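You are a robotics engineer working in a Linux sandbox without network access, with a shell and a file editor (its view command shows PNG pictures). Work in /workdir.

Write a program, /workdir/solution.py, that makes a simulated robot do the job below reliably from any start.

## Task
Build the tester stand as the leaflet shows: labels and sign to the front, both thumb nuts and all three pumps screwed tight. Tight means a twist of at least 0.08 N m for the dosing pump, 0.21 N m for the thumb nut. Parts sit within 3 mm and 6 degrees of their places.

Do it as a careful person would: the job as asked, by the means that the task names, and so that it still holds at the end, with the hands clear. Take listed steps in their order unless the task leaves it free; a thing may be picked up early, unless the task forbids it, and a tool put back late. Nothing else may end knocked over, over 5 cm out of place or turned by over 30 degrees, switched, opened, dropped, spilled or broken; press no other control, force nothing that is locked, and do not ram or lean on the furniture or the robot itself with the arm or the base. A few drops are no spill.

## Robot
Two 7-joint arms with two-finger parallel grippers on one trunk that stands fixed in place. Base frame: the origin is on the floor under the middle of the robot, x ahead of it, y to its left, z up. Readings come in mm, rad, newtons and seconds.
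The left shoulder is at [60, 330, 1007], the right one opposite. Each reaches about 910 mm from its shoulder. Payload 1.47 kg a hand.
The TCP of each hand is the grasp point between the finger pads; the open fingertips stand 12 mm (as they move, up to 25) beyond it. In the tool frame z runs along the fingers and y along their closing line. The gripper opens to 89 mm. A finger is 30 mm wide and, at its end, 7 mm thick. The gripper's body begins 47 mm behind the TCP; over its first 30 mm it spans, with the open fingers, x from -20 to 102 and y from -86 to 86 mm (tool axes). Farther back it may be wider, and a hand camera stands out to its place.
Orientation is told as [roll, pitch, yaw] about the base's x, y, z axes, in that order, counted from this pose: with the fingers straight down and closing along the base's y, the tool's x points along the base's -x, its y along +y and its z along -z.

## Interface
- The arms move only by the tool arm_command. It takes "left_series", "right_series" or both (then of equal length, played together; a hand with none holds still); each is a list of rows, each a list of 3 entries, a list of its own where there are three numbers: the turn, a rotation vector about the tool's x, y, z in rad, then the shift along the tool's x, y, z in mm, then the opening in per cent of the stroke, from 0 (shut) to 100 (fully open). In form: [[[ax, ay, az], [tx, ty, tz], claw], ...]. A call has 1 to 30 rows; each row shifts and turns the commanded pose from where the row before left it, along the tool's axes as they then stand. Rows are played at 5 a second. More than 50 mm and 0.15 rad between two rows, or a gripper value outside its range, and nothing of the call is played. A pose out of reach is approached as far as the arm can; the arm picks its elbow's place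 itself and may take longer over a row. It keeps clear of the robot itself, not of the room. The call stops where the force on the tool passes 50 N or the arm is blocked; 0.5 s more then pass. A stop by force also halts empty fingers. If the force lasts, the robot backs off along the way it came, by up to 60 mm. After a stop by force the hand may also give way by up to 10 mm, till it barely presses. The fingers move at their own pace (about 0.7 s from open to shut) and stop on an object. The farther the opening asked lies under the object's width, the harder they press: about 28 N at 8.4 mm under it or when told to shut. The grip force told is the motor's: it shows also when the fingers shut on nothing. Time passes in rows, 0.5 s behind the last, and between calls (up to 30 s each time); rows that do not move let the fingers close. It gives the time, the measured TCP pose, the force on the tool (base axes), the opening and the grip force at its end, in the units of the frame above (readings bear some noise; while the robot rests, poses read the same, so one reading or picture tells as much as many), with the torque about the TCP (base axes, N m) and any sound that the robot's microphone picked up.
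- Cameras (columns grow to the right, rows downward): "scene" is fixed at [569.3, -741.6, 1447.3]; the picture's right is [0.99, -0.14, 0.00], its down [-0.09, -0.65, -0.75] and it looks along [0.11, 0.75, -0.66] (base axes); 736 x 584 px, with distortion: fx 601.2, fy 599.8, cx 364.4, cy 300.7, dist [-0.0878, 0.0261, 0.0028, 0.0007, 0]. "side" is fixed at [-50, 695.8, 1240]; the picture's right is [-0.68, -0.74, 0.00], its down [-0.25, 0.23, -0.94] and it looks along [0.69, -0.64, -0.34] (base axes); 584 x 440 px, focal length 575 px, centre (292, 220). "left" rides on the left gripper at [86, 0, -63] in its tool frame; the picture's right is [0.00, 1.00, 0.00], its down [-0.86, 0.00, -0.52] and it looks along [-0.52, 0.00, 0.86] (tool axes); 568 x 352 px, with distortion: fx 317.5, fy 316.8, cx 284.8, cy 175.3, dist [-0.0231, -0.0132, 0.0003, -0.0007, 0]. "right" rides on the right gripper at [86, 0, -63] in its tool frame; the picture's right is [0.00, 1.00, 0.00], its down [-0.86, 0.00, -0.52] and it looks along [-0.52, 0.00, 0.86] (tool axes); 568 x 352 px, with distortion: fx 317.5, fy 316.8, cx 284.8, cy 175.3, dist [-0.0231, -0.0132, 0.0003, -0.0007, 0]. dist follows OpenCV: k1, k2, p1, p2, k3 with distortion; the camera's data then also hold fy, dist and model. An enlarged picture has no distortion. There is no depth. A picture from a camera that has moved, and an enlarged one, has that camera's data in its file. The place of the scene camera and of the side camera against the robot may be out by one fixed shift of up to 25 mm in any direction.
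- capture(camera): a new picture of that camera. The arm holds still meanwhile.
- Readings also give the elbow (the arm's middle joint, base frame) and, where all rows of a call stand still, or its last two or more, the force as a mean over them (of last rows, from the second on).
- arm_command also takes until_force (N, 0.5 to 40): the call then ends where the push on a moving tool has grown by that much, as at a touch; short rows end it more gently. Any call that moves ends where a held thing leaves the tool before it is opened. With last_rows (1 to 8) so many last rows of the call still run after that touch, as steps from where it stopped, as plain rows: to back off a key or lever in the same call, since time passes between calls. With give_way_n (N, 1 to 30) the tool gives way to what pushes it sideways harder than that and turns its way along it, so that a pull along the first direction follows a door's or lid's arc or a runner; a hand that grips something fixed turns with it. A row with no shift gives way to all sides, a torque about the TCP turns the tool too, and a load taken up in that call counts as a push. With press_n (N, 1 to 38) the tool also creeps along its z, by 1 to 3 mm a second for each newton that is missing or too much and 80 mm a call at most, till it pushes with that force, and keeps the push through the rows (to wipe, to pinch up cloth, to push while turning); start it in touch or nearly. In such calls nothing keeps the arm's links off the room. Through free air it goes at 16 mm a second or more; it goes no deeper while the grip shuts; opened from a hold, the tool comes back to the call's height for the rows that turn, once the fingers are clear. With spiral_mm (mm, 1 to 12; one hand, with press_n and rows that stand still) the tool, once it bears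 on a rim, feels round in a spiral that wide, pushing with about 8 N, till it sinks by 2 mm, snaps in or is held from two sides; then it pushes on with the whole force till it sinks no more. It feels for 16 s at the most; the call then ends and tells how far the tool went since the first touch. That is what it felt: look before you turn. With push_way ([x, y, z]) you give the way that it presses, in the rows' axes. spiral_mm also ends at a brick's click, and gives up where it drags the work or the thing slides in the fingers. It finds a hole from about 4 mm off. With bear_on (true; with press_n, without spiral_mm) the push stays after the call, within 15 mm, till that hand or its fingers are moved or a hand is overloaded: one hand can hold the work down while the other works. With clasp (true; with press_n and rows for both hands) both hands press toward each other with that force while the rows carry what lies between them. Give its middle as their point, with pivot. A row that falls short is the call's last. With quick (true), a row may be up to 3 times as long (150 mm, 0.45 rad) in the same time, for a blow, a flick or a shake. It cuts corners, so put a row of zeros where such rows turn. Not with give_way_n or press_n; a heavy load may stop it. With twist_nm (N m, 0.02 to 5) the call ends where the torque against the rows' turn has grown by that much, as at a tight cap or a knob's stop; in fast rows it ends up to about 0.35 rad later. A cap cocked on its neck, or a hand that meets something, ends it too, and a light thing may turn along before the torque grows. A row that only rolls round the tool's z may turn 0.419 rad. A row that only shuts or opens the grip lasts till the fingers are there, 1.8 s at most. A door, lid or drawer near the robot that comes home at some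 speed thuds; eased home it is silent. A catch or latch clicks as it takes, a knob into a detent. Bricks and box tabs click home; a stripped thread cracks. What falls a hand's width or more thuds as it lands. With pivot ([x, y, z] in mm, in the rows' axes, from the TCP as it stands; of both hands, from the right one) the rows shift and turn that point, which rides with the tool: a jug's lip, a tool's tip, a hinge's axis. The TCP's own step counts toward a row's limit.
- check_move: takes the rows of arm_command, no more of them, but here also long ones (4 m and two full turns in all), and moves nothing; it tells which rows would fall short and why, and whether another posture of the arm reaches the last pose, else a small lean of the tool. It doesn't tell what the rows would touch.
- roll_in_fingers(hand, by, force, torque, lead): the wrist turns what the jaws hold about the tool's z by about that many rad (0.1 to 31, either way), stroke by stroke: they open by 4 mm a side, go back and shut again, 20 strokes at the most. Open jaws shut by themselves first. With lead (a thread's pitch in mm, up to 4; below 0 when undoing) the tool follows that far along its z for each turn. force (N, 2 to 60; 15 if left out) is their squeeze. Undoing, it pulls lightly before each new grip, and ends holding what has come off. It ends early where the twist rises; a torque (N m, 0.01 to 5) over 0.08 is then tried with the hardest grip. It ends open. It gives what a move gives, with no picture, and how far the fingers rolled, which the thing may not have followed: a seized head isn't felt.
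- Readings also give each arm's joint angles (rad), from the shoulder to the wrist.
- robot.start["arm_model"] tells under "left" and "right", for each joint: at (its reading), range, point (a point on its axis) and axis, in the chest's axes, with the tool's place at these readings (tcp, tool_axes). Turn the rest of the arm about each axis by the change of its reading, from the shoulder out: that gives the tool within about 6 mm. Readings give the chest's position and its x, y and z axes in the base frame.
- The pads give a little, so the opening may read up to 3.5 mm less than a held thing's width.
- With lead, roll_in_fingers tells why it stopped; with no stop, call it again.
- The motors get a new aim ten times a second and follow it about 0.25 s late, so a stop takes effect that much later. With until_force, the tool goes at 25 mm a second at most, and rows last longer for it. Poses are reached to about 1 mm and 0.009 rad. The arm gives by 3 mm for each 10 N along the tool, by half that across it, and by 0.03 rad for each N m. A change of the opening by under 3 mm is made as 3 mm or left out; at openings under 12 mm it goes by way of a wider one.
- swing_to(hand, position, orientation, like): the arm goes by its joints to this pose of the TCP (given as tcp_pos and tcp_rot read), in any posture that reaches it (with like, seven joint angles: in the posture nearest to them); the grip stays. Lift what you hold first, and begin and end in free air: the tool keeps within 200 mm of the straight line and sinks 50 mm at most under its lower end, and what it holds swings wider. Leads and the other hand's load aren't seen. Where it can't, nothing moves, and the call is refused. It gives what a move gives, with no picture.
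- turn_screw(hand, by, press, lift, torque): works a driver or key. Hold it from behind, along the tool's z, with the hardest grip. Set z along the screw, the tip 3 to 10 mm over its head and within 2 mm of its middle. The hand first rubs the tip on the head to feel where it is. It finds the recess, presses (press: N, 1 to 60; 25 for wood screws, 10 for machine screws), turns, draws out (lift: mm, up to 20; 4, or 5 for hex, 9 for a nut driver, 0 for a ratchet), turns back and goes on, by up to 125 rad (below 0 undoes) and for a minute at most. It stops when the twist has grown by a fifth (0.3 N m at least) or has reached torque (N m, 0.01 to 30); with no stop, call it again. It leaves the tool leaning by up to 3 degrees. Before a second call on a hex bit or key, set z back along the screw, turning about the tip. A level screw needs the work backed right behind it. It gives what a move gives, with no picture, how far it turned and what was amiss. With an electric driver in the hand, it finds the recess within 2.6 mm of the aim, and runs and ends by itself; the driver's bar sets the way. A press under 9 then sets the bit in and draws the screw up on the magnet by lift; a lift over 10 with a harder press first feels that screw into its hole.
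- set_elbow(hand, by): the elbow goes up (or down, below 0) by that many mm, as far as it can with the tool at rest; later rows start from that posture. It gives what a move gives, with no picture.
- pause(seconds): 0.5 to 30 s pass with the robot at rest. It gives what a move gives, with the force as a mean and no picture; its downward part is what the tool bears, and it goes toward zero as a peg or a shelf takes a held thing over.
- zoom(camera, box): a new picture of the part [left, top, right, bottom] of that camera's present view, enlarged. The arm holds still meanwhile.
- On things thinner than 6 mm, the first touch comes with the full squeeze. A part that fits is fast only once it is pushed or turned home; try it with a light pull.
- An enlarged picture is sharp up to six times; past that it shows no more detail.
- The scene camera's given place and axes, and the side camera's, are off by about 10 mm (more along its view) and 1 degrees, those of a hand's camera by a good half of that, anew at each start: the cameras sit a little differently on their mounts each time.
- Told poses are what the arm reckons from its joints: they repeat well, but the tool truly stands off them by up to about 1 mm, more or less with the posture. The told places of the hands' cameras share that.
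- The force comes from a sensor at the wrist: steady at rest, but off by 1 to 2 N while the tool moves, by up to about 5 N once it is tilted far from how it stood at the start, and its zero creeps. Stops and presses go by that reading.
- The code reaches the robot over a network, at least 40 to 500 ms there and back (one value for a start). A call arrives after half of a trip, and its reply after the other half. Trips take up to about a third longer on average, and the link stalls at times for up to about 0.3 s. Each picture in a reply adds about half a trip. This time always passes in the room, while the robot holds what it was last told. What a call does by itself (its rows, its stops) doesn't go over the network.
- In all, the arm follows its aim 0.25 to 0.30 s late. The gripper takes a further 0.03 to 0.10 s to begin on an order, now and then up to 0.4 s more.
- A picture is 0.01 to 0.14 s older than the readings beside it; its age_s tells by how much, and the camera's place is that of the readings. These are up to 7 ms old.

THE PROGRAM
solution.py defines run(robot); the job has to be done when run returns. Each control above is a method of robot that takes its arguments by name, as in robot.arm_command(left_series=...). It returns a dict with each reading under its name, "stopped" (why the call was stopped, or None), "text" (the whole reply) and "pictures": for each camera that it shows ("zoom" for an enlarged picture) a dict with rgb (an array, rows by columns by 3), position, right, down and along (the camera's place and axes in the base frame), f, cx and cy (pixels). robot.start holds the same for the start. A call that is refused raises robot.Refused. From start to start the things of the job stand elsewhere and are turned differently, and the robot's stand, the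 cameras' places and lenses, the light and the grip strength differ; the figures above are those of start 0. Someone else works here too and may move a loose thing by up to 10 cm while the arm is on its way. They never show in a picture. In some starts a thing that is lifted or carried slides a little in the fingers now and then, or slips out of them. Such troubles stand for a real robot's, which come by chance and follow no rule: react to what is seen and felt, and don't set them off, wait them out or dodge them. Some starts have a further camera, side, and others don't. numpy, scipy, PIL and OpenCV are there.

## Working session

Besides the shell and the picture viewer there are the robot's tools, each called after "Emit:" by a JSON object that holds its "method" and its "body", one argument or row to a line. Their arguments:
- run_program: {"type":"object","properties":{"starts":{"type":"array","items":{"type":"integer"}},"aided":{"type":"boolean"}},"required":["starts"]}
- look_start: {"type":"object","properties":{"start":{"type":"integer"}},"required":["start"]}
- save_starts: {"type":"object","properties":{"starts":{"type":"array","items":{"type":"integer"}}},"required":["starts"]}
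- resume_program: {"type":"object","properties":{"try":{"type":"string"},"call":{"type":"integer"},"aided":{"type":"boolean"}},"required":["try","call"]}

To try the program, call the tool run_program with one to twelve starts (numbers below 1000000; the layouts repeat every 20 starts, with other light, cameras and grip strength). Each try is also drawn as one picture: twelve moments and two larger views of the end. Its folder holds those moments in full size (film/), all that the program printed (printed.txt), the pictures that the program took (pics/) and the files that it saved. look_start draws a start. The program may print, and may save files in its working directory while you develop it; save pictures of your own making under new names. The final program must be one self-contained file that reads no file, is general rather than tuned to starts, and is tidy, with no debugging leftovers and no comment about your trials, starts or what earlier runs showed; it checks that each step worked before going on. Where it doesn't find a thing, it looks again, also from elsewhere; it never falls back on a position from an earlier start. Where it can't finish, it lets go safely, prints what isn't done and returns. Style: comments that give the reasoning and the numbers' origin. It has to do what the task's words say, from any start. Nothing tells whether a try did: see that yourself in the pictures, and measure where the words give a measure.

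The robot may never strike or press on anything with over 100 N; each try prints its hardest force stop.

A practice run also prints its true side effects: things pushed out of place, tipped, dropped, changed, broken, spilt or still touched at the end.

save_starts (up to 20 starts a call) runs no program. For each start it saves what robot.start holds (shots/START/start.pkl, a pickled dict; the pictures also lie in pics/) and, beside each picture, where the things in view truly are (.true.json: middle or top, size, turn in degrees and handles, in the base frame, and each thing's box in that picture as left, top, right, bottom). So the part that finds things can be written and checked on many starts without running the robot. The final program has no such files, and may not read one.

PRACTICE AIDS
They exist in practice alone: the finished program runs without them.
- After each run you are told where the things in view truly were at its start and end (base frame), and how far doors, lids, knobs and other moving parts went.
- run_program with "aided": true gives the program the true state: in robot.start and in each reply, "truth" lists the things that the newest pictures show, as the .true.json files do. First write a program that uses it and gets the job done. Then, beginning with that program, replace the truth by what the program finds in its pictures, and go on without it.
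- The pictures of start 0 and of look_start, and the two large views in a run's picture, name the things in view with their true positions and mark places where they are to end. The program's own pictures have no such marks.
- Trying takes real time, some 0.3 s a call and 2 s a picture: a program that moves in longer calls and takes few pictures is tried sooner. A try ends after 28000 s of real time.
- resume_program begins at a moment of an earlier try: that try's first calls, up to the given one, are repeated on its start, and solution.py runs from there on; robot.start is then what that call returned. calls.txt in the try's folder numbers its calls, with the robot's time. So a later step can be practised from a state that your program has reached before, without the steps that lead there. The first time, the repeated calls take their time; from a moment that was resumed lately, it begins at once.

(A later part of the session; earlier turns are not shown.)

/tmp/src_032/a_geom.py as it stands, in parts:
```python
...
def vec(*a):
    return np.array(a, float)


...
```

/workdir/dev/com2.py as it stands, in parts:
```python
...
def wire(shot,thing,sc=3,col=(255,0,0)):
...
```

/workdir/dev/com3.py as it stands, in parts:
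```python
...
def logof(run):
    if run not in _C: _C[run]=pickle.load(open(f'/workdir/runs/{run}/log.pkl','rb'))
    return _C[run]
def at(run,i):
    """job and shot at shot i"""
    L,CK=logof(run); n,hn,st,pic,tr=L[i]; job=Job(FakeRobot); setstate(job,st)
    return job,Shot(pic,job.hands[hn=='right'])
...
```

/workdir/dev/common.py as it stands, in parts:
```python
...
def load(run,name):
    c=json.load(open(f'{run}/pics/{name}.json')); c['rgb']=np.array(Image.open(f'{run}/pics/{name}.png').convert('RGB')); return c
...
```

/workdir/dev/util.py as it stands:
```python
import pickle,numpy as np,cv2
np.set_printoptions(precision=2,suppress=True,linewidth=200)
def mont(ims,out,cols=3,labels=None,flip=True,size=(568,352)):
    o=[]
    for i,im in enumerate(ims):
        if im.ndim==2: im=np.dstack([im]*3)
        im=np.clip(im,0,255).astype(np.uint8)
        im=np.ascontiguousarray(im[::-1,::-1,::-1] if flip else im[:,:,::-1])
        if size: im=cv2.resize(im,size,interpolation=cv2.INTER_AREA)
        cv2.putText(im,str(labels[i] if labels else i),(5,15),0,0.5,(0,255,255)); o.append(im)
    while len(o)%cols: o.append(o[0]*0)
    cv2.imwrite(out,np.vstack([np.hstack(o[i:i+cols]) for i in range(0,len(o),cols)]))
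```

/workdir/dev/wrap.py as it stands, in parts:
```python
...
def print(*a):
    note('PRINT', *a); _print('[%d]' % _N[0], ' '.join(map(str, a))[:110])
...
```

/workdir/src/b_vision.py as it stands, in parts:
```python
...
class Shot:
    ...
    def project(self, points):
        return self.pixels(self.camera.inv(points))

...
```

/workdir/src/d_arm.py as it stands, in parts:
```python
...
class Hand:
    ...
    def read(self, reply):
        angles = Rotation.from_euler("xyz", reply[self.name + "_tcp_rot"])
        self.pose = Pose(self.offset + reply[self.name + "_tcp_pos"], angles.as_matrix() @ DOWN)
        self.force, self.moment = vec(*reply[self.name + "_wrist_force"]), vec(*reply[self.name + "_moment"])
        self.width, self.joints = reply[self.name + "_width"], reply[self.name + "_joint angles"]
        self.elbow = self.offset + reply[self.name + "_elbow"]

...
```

View /workdir/pics/m.png

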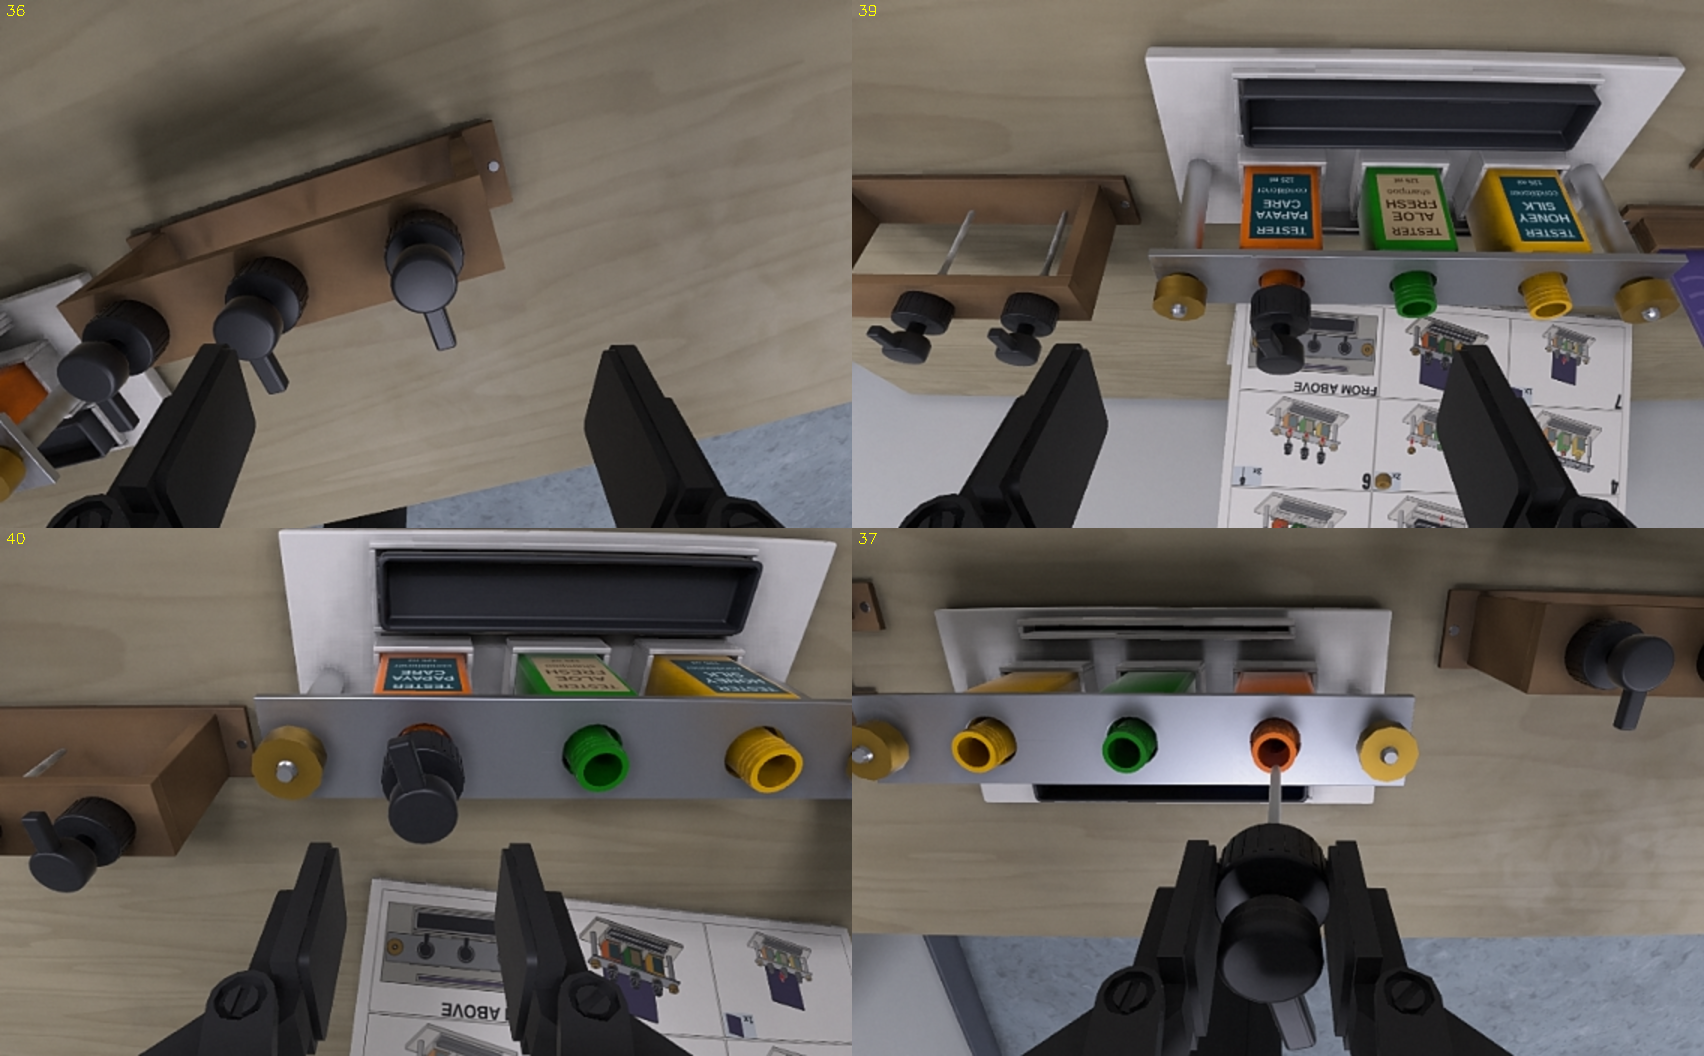

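```bash
cd /workdir && dev/T 043_start64 106 120 | cut -c1-150; dev/T 043_start65 24 36 | cut -c1-150;  dev/T 043_start64 24 33 | cut -c1-150; python3 - <<'EOF'
exec(open('dev/com3.py').read())
ims=[]
for run,i in (('043_start68',35),('043_start68',36),('043_start68',38),('043_start67',27)):
    j,s=at(run,i); 
    p=vec(602,39,748) if run.endswith('68') else vec(637,125,790)
    u,v=s.project(p).astype(int); r=40 if run.endswith('68') else 110
    im=cv2.copyMakeBorder(s.rgb.astype(np.uint8),200,200,200,200,cv2.BORDER_CONSTANT)[v+200-r:v+200+r,u+200-r:u+200+r]
    ims.append(cv2.resize(im,(400,400),interpolation=cv2.INTER_CUBIC))
j,s=at('043_start60',22)
print([ (i,l[1],l[0]) for i,l in enumerate(logof('043_start60')[0])][18:40])
from PIL import Image
Image.fromarray(np.hstack(ims)).save('pics/m.png')
EOF
```

```text
106 l n=3 {'until_force': 4.0} (710.8, 78.3, 834.5; yaw 90.0, tilt 16.1) F[0.8 0.2 3.1] w=42.8
   # short yellow bottle -0.5
107 l n=1  (710.7, 78.3, 834.3; yaw 90.1, tilt 16.0) F[0.4 0.  0.9] w=54.4
108 l n=5  (710.3, 79.1, 902.5; yaw 90.1, tilt 16.0) F[0.2 0.  0.8] w=54.4
109 l n=15  (602.4, 76.3, 926.7; yaw -0.3, tilt 23.8) F[ 0.6 -0.3  0.3] w=88.4
110 capt l shot 24
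   # refine ('yellow bottle', (9.9, 71.8, 16.8; yaw 0.1, tilt 0.6)) 0.82 
   # check yellow bottle False 0.5 3.1 (-0.1, -0.2, 2.8; yaw 0.1, tilt 0.6)
111 l n=7  (626.1, 6.6, 927.6; yaw 40.1, tilt 24.0) F[ 0.3 -0.4  0.1] w=88.4
112 capt l shot 25
   # refine ('yellow bottle', (10.0, 71.1, 15.0; yaw -1.3, tilt 0.4)) 0.92 
   # check yellow bottle False 0.7 1.2 (-0.0, -0.9, 1.0; yaw -1.3, tilt 0.4)
   # face_label ('yellow bottle', (710.9, 72.4, 754.2; yaw 0.1, tilt 0.0)) True 
   # ==== STEP locking plate call 112
113 l n=16  (685.0, 338.6, 840.7; yaw 89.7, tilt 19.9) F[-0.1 -0.1  0.6] w=88.4
114 capt l shot 26
   # refine ('locking plate', (685.3, 331.1, 755.8; yaw -0.0, tilt 0.0)) 1.0 
115 l n=1  (684.9, 338.5, 841.0; yaw 89.7, tilt 19.9) F[ 0.4 -0.1  0.9] w=60.5
116 l n=2  (685.9, 338.2, 826.6; yaw 90.1, tilt 20.1) F[0.3 0.2 1.1] w=60.5
117 l n=15 {'until_force': 4.0} (685.6, 338.9, 771.2; yaw 90.1, tilt 20.1) F[0.6 0.1 1. ] w=60.5
118 l n=1  (685.3, 338.9, 771.4; yaw 90.1, tilt 20.1) F[0.8 0.2 2.8] w=54.4
   # PRINT trouble: the fingers shut to 54.4 mm on the locking plate
119 l n=1  (685.7, 338.9, 771.5; yaw 90.1, tilt 20.1) F[ 0.3 -0.1  1. ] w=60.8
120 l n=6  (685.2, 338.8, 841.0; yaw 90.1, tilt 20.1) F[0.2 0.  1.1] w=60.8
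24 r n=12  (479.7, -400.5, 1021.6; yaw 179.8, tilt 0.3) F[ 0.3 -0.1 -0.2] w=88.8
   # refine ('sign', (770.1, 290.4, 744.6; yaw -0.4, tilt 0.0)) 0.73 
   # refine ('sign', (845.0, 388.7, 744.6; yaw -74.4, tilt 0.0)) 0.46 
   # refine ('sign', (782.9, 296.5, 744.6; yaw -5.0, tilt 0.0)) 0.44 
   # refine ('sign', (773.9, 308.2, 744.6; yaw -3.4, tilt 0.0)) 0.39 
   # find ('sign', (770.1, 290.4, 744.6; yaw -0.4, tilt 0.0)) True 
   # refine ('yellow bottle', (570.3, 307.2, 738.6; yaw 5.8, tilt 0.0)) 0.94 
   # find ('yellow bottle', (570.3, 307.2, 738.6; yaw 5.8, tilt 0.0)) True 
   # refine ('green bottle', (571.5, 399.7, 738.6; yaw -36.4, tilt 0.0)) 0.72 
   # refine ('green bottle', (570.4, 383.0, 738.6; yaw 28.3, tilt 0.0)) 0.54 
   # find ('green bottle', (571.5, 399.7, 738.6; yaw -36.4, tilt 0.0)) True 
   # refine ('orange bottle', (554.8, 99.2, 738.6; yaw 31.3, tilt 0.0)) 0.92 
   # find ('orange bottle', (554.8, 99.2, 738.6; yaw 31.3, tilt 0.0)) True 
   # refine ('locking plate', (685.0, 330.4, 754.6; yaw -0.0, tilt 0.0)) 0.93 
   # find ('locking plate', (685.0, 330.4, 754.6; yaw -0.0, tilt 0.0)) True 
   # refine ('drip tray', (676.2, -270.5, 738.6; yaw -6.0, tilt 0.0)) 0.97 
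   # find ('drip tray', (676.2, -270.5, 738.6; yaw -6.0, tilt 0.0)) True 
   # refine ('dosing pump', (754.5, -370.3, 830.6; yaw 0.9, tilt 0.0)) 0.99 
   # find ('dosing pump', (754.5, -370.3, 830.6; yaw 0.9, tilt 0.0)) True 
   # refine ('dosing pump', (754.8, -230.5, 830.6; yaw 0.7, tilt 0.0)) 0.98 
   # find ('dosing pump', (754.8, -230.5, 830.6; yaw 0.7, tilt 0.0)) True 
   # refine ('dosing pump', (754.6, -300.4, 830.6; yaw 0.9, tilt 0.0)) 0.98 
   # refine ('dosing pump', (772.0, 129.2, 830.6; yaw -108.0, tilt 0.0)) 0.4 
   # find ('dosing pump', (754.6, -300.4, 830.6; yaw 0.9, tilt 0.0)) True 
   # refine ('thumb nut', (540.4, -251.7, 738.6; yaw 0.0, tilt 0.0)) 0.72 
   # refine ('thumb nut', (553.9, 87.1, 738.6; yaw -0.0, tilt 0.0)) 0.82 
   # find ('thumb nut', (540.4, -251.7, 738.6; yaw 0.0, tilt 0.0)) True 
   # refine ('thumb nut', (553.9, 87.1, 738.6; yaw -0.0, tilt 0.0)) 0.82 
   # refine ('thumb nut', (593.9, -183.3, 738.6; yaw 0.0, tilt 0.0)) 0.9 
   # find ('thumb nut', (553.9, 87.1, 738.6; yaw -0.0, tilt 0.0)) True 
   # face_label ('yellow bottle', (570.3, 307.2, 738.6; yaw 5.8, tilt 0.0)) True 
   # face_label ('green bottle', (571.5, 399.7, 738.6; yaw -36.4, tilt 0.0)) False 
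25 l n=21  (518.7, 438.9, 912.1; yaw -36.4, tilt 14.1) F[0.  0.1 0.1] w=88.8
26 capt l shot 10
   # refine ('green bottle', (572.2, 401.4, 738.6; yaw -20.7, tilt 0.0)) 0.95 
   # face_label ('green bottle', (572.2, 401.4, 738.6; yaw -20.7, tilt 0.0)) True 
   # face_label ('orange bottle', (554.8, 99.2, 738.6; yaw 31.3, tilt 0.0)) True 
   # ==== STEP drip tray call 26
27 l n=21  (479.5, 400.1, 1021.6; yaw 179.8, tilt 0.2) F[ 0.2 -0.1  0. ] w=88.8
28 r n=14  (657.0, -301.1, 842.1; yaw 84.2, tilt 0.3) F[ 0.4 -0.5  0.1] w=88.8
29 capt r shot 11
   # refine ('drip tray', (677.0, -271.4, 738.6; yaw -6.2, tilt 0.0)) 0.87 
30 r n=1  (656.7, -300.9, 842.2; yaw 84.2, tilt 0.3) F[ 0.2 -0.4  0.3] w=14.9
31 r n=2  (656.8, -301.9, 828.0; yaw 83.8, tilt 0.2) F[ 0.1 -0.4  0.2] w=14.9
32 r n=15 {'until_force': 4.0} (656.8, -301.4, 773.5; yaw 83.8, tilt 0.2) F[ 0.2 -0.3 -0.1] w=14.9
33 r n=1  (656.8, -301.4, 773.6; yaw 83.8, tilt 0.1) F[ 0.2 -0.4  0. ] w=0.0
   # PRINT trouble: the fingers shut to 0.0 mm on the drip tray
34 r n=1  (656.8, -301.4, 773.5; yaw 83.8, tilt 0.1) F[ 0.2 -0.2 -0.1] w=14.9
35 r n=6  (656.5, -301.4, 843.3; yaw 83.8, tilt 0.1) F[-0.1 -0.2  0.4] w=14.9
36 r n=11  (555.4, -304.3, 1001.1; yaw 15.1, tilt 4.1) F[ 0.4 -0.1 -0.1] w=88.3
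24 r n=12  (479.0, -399.6, 1021.7; yaw 179.7, tilt 0.2) F[0.3 0.1 0.1] w=88.7
   # refine ('sign', (770.4, 290.6, 745.8; yaw -0.2, tilt 0.0)) 0.68 
   # refine ('sign', (823.1, 381.1, 745.8; yaw -74.5, tilt 0.0)) 0.35 
   # refine ('sign', (809.7, 379.5, 745.8; yaw -72.4, tilt 0.0)) 0.31 
   # refine ('sign', (799.6, 302.9, 745.8; yaw -5.3, tilt 0.0)) 0.53 
   # find ('sign', (770.4, 290.6, 745.8; yaw -0.2, tilt 0.0)) True 
   # refine ('yellow bottle', (574.5, 297.2, 739.8; yaw 18.5, tilt 0.0)) 0.93 
   # find ('yellow bottle', (574.5, 297.2, 739.8; yaw 18.5, tilt 0.0)) True 
   # refine ('green bottle', (609.3, 414.3, 739.8; yaw -13.8, tilt 0.0)) 0.94 
   # find ('green bottle', (609.3, 414.3, 739.8; yaw -13.8, tilt 0.0)) True 
   # refine ('orange bottle', (559.2, 200.2, 739.8; yaw -12.4, tilt 0.0)) 0.96 
   # find ('orange bottle', (559.2, 200.2, 739.8; yaw -12.4, tilt 0.0)) True 
   # refine ('locking plate', (685.3, 330.2, 755.8; yaw -0.1, tilt 0.0)) 0.92 
   # find ('locking plate', (685.3, 330.2, 755.8; yaw -0.1, tilt 0.0)) True 
   # refine ('drip tray', (652.3, -295.6, 739.8; yaw 1.3, tilt 0.0)) 0.96 
   # find ('drip tray', (652.3, -295.6, 739.8; yaw 1.3, tilt 0.0)) True 
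   # refine ('dosing pump', (759.2, -128.0, 831.8; yaw -71.7, tilt 0.0)) 0.39 
   # refine ('dosing pump', (755.5, -370.5, 831.8; yaw 0.1, tilt 0.0)) 1.0 
   # find ('dosing pump', (755.5, -370.5, 831.8; yaw 0.1, tilt 0.0)) True 
   # refine ('dosing pump', (759.2, -128.0, 831.8; yaw -71.7, tilt 0.0)) 0.39 
   # refine ('dosing pump', (755.3, -230.3, 831.8; yaw 0.7, tilt 0.0)) 0.98 
   # refine ('dosing pump', (759.9, 130.7, 831.8; yaw -144.0, tilt 0.0)) 0.42 
   # find ('dosing pump', (755.3, -230.3, 831.8; yaw 0.7, tilt 0.0)) True 
   # refine ('dosing pump', (759.2, -128.0, 831.8; yaw -71.7, tilt 0.0)) 0.39 
   # refine ('dosing pump', (759.9, 130.7, 831.8; yaw -144.0, tilt 0.0)) 0.42 
   # refine ('dosing pump', (755.3, -300.3, 831.8; yaw 1.1, tilt 0.0)) 0.99 
   # find ('dosing pump', (755.3, -300.3, 831.8; yaw 1.1, tilt 0.0)) True 
   # refine ('thumb nut', (576.7, -282.4, 739.8; yaw 0.0, tilt 0.0)) 0.73 
   # refine ('thumb nut', (548.9, -212.6, 739.8; yaw 0.0, tilt 0.0)) 0.72 
   # find ('thumb nut', (576.7, -282.4, 739.8; yaw 0.0, tilt 0.0)) True 
   # refine ('thumb nut', (548.9, -212.6, 739.8; yaw 0.0, tilt 0.0)) 0.72 
   # refine ('thumb nut', (549.7, 199.1, 739.8; yaw -0.0, tilt 0.0)) 0.0 
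   # find ('thumb nut', (548.9, -212.6, 739.8; yaw 0.0, tilt 0.0)) True 
   # face_label ('yellow bottle', (574.5, 297.2, 739.8; yaw 18.5, tilt 0.0)) True 
   # face_label ('green bottle', (609.3, 414.3, 739.8; yaw -13.8, tilt 0.0)) True 
   # face_label ('orange bottle', (559.2, 200.2, 739.8; yaw -12.4, tilt 0.0)) True 
   # ==== STEP drip tray call 24
25 r n=14  (633.9, -264.7, 841.0; yaw -88.6, tilt 0.1) F[0.2 0.1 0. ] w=88.7
26 capt r shot 10
   # refine ('drip tray', (651.4, -296.9, 739.8; yaw 1.5, tilt 0.0)) 0.92 
27 r n=1  (633.7, -264.8, 841.3; yaw -88.6, tilt 0.0) F[ 0.1  0.  -0.1] w=14.8
28 r n=2  (632.9, -264.9, 827.0; yaw -88.7, tilt 0.0) F[0.1 0.1 0. ] w=14.8
29 r n=15 {'until_force': 4.0} (633.9, -265.2, 782.7; yaw -88.7, tilt 0.2) F[-0.1  0.   1.5] w=14.8 STOP row 14 (right hand): touch
30 r n=2  (633.3, -265.7, 783.9; yaw -88.6, tilt 0.0) F[0.1 0.1 0. ] w=14.8
31 r n=8 {'until_force': 4.0} (633.7, -265.5, 782.9; yaw -88.6, tilt 0.2) F[-0.1  0.   1.3] w=14.8 STOP row 4 (right hand): touch
   # PRINT trouble: the fingers met something above the drip tray
32 r n=6  (632.9, -264.8, 852.5; yaw -88.1, tilt 0.1) F[0.1 0.  0. ] w=14.8
33 r n=30  (545.8, -324.9, 974.0; yaw 51.6, tilt 3.2) F[0.2 0.2 0.1] w=88.4
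[(18, 'left', 82), (19, 'left', 84), (20, 'left', 91), (21, 'left', 99), (22, 'left', 101), (23, 'left', 108), (24, 'left', 119), (25, 'right', 122), (26, 'right', 129), (27, 'right', 184), (28, 'right', 186), (29, 'left', 200), (30, 'left', 207), (31, 'left', 285), (32, 'right', 288), (33, 'right', 295), (34, 'right', 305), (35, 'right', 307), (36, 'right', 341), (37, 'right', 343), (38, 'right', 350), (39, 'right', 362)]
```

View /workdir/pics/m.png

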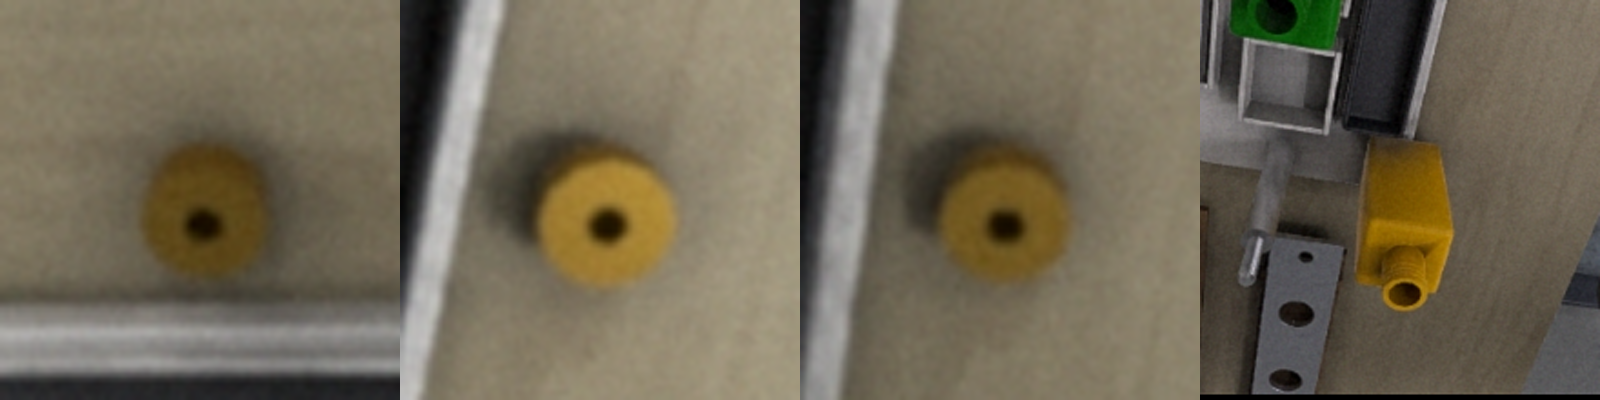

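```bash
cd /workdir && grep "capt" runs/033_start52/trace.txt | sed -n '22,36p' | cut -c1-60 | tr '\n' ';'; grep "capt" runs/033_start50/trace.txt | sed -n '22,36p' | cut -c1-60| tr '\n' ';'; cat dev/com2.py | head -50; python3 - <<'EOF'
exec(open('dev/com3.py').read())
ims=[]
for run,i in (('033_start52',24),('033_start52',25),('033_start50',25),('033_start50',26)):
    j,s=at(run,i); ims.append(wire(s,j.fixtures[:2],sc=2))
mont(ims,'pics/m.png',cols=2,labels=[0,1,2,3],flip=False,size=(852,528))
EOF
```

```text
95 t=0.0 capt l shot 21;103 t=0.0 capt l shot 22;105 t=0.0 capt l shot 23;115 t=0.0 capt l shot 24;117 t=0.0 capt l shot 25;119 t=0.0 capt l shot 26;122 t=0.0 capt l shot 27;124 t=0.0 capt l shot 28;126 t=0.0 capt l shot 29;136 t=0.0 capt l shot 30;138 t=0.0 capt l shot 31;140 t=0.0 capt l shot 32;148 t=0.0 capt l shot 33;150 t=0.0 capt l shot 34;152 t=0.0 capt l shot 35;95 t=0.0 capt l shot 21;105 t=0.0 capt l shot 22;107 t=0.0 capt l shot 23;117 t=0.0 capt l shot 24;119 t=0.0 capt l shot 25;121 t=0.0 capt l shot 26;123 t=0.0 capt l shot 27;126 t=0.0 capt l shot 28;129 t=0.0 capt l shot 29;131 t=0.0 capt l shot 30;134 t=0.0 capt l shot 31;136 t=0.0 capt l shot 32;144 t=0.0 capt l shot 33;146 t=0.0 capt l shot 34;148 t=0.0 capt l shot 35;import sys,json,glob,time,pickle
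exec(open('/workdir/dev/util.py').read())
for _f in sorted(glob.glob('/workdir/src/*.py')): exec(compile(open(_f).read(),_f,'exec'))
class FakeHand:
    def __init__(s,name):
        s.name=name; s.width=88.8; s.side=1 if name=='left' else -1
        a=math.radians(31.144)
        s.told_mount=Pose([86.2,0,-62.4],np.array([[0,1,0],[-math.cos(a),0,-math.sin(a)],[-math.sin(a),0,math.cos(a)]]).T); s.mount=s.told_mount; s.pose=Pose()
def mstr(H): return '%s %s'%(H.mount.p-H.told_mount.p,np.degrees(turn_of(H.mount.R@H.told_mount.R.T)))
def loadlog(f):
    H={n:FakeHand(n) for n in ('left','right')}; out=[]
    for tag,n,p,R,w,c in pickle.load(open(f,'rb')):
        H[n].width=w; H[n].pose=Pose(p,R); s=Shot(c,H[n]); s.tag=tag; s.pic=c; out.append(s)
    return H,out
def truth(k):
    th={}
    for f in glob.glob(f'/workdir/shots/{k%20}/pics/*.true.json'):
        for t in json.load(open(f))['things']: th[(t['name'],tuple(t['centre']))]=t
    T=[t for k,t in sorted(th.items())]; out=[]
    bs=sorted([t for t in T if 'bottle' in t['name']],key=lambda t:t['centre'][1])
    def P(t): return Pose(t['centre'][:2]+[t['foot_top_z'][0]],rz(t['yaw']+90))
    for t,(c,f) in zip(bs,(('orange',orange),('yellow',yellow),('green',green))):
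        o=Bottle(c,f); o.pose=P(t); out.append(o)
    for t in T:
        n=t['name'].split()[-1]
        o={'plate':Plate,'tray':Tray,'sign':Sign,'nut':lambda:Nut('nut'),'pump':lambda:Pump('pump')}.get(n,lambda:None)()
        if o: o.pose=P(t).shifted([7,0,78] if n=='pump' else [0,0,0]); out.append(o)
    b=Base(); b.pose=Pose([700,0,740])
    return [b]+out
def draw(shot,outs,sc=2,tol=1.3,im=None):
    if im is None: im=cv2.resize(np.clip(shot.rgb,0,255).astype(np.uint8),None,fx=sc,fy=sc,interpolation=cv2.INTER_CUBIC)
    for o in outs:
        if o.shot is not shot: continue
        ok=(o.weight>0)&(np.abs(o.misfit())<tol) if hasattr(o,'weight') else np.ones(len(o.points),bool)
        for p,g in zip(o.pixels(),ok):
            cv2.circle(im,tuple(int(round(((v+.5)*sc-.5)*16)) for v in p),14,(0,255,255) if g else (255,0,0),-1,cv2.LINE_AA,4)
    return im
def wire(shot,thing,sc=3,col=(255,0,0)):
    im=cv2.resize(np.clip(shot.rgb,0,255).astype(np.uint8),None,fx=sc,fy=sc,interpolation=cv2.INTER_CUBIC)
    for th in (thing if isinstance(thing,list) else [thing]):
      pl=th.place(shot); eye=pl.inv(shot.camera.p)
      for s in th.solids:
        for sh,t,p in s.edges(eye,1.5):
            ok=th.hit(eye,unit(sh-eye))[0]>np.linalg.norm(sh-eye,axis=1)-1.5
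            ok&=shot.camera.inv(pl(p))[:,2]>20
            for q in shot.project(pl(p[ok])): cv2.circle(im,tuple(int(round(((np.clip(v,-999,2999)+.5)*sc-.5)*16)) for v in q),10,col,-1,cv2.LINE_AA,4)
    return im
RUNS=sorted(glob.glob('/workdir/runs/022_start*'))
def num(r): return int(r.split('start')[-1])
```

View /workdir/pics/m.png

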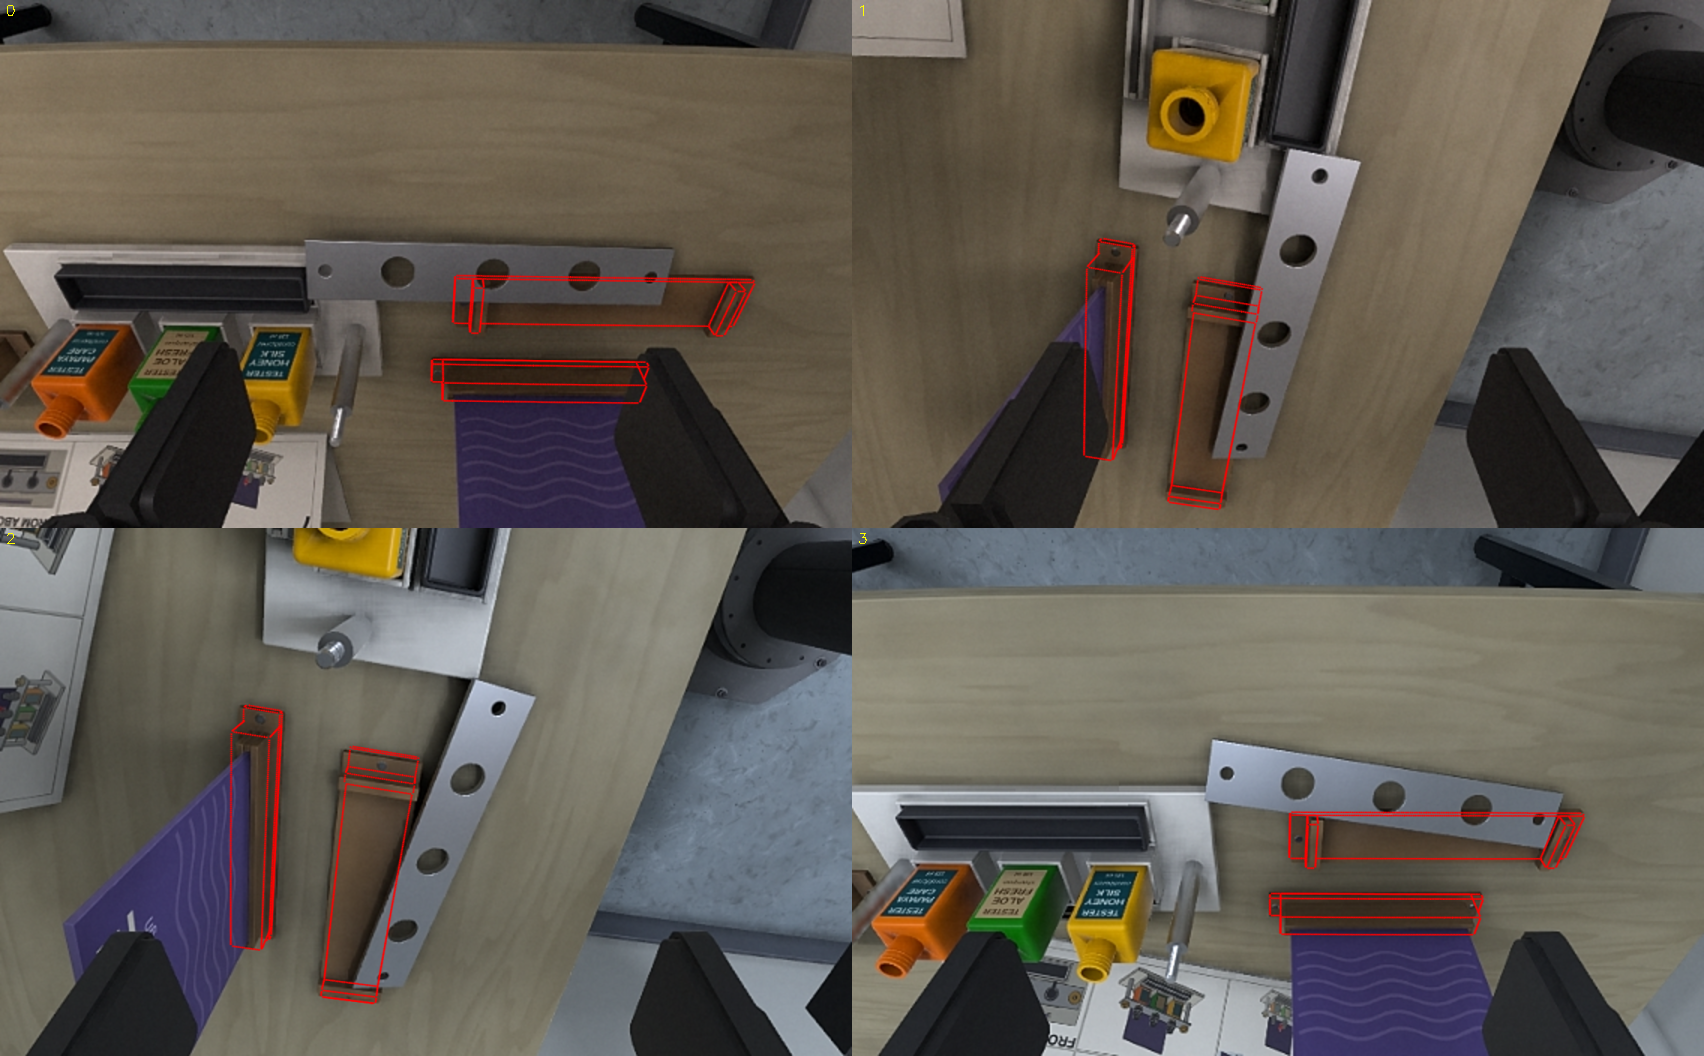

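```bash
cd /workdir && python3 - <<'EOF'
import pickle,numpy as np
np.set_printoptions(precision=2,suppress=True)
s=pickle.load(open('shots/0/start.pkl','rb'))
for h in ('left','right'):
    m=s['arm_model'][h]
    print({k:v for k,v in m.items() if k!='joints'} if 'joints' in m else m.keys())
    for j in m['joints']: print(j)
EOF
```

```text
dict_keys(['at', 'range', 'point', 'axis', 'slides', 'tcp', 'tool_axes'])Traceback (most recent call last):
  File "<stdin>", line 7, in <module>
KeyError: 'joints'
```

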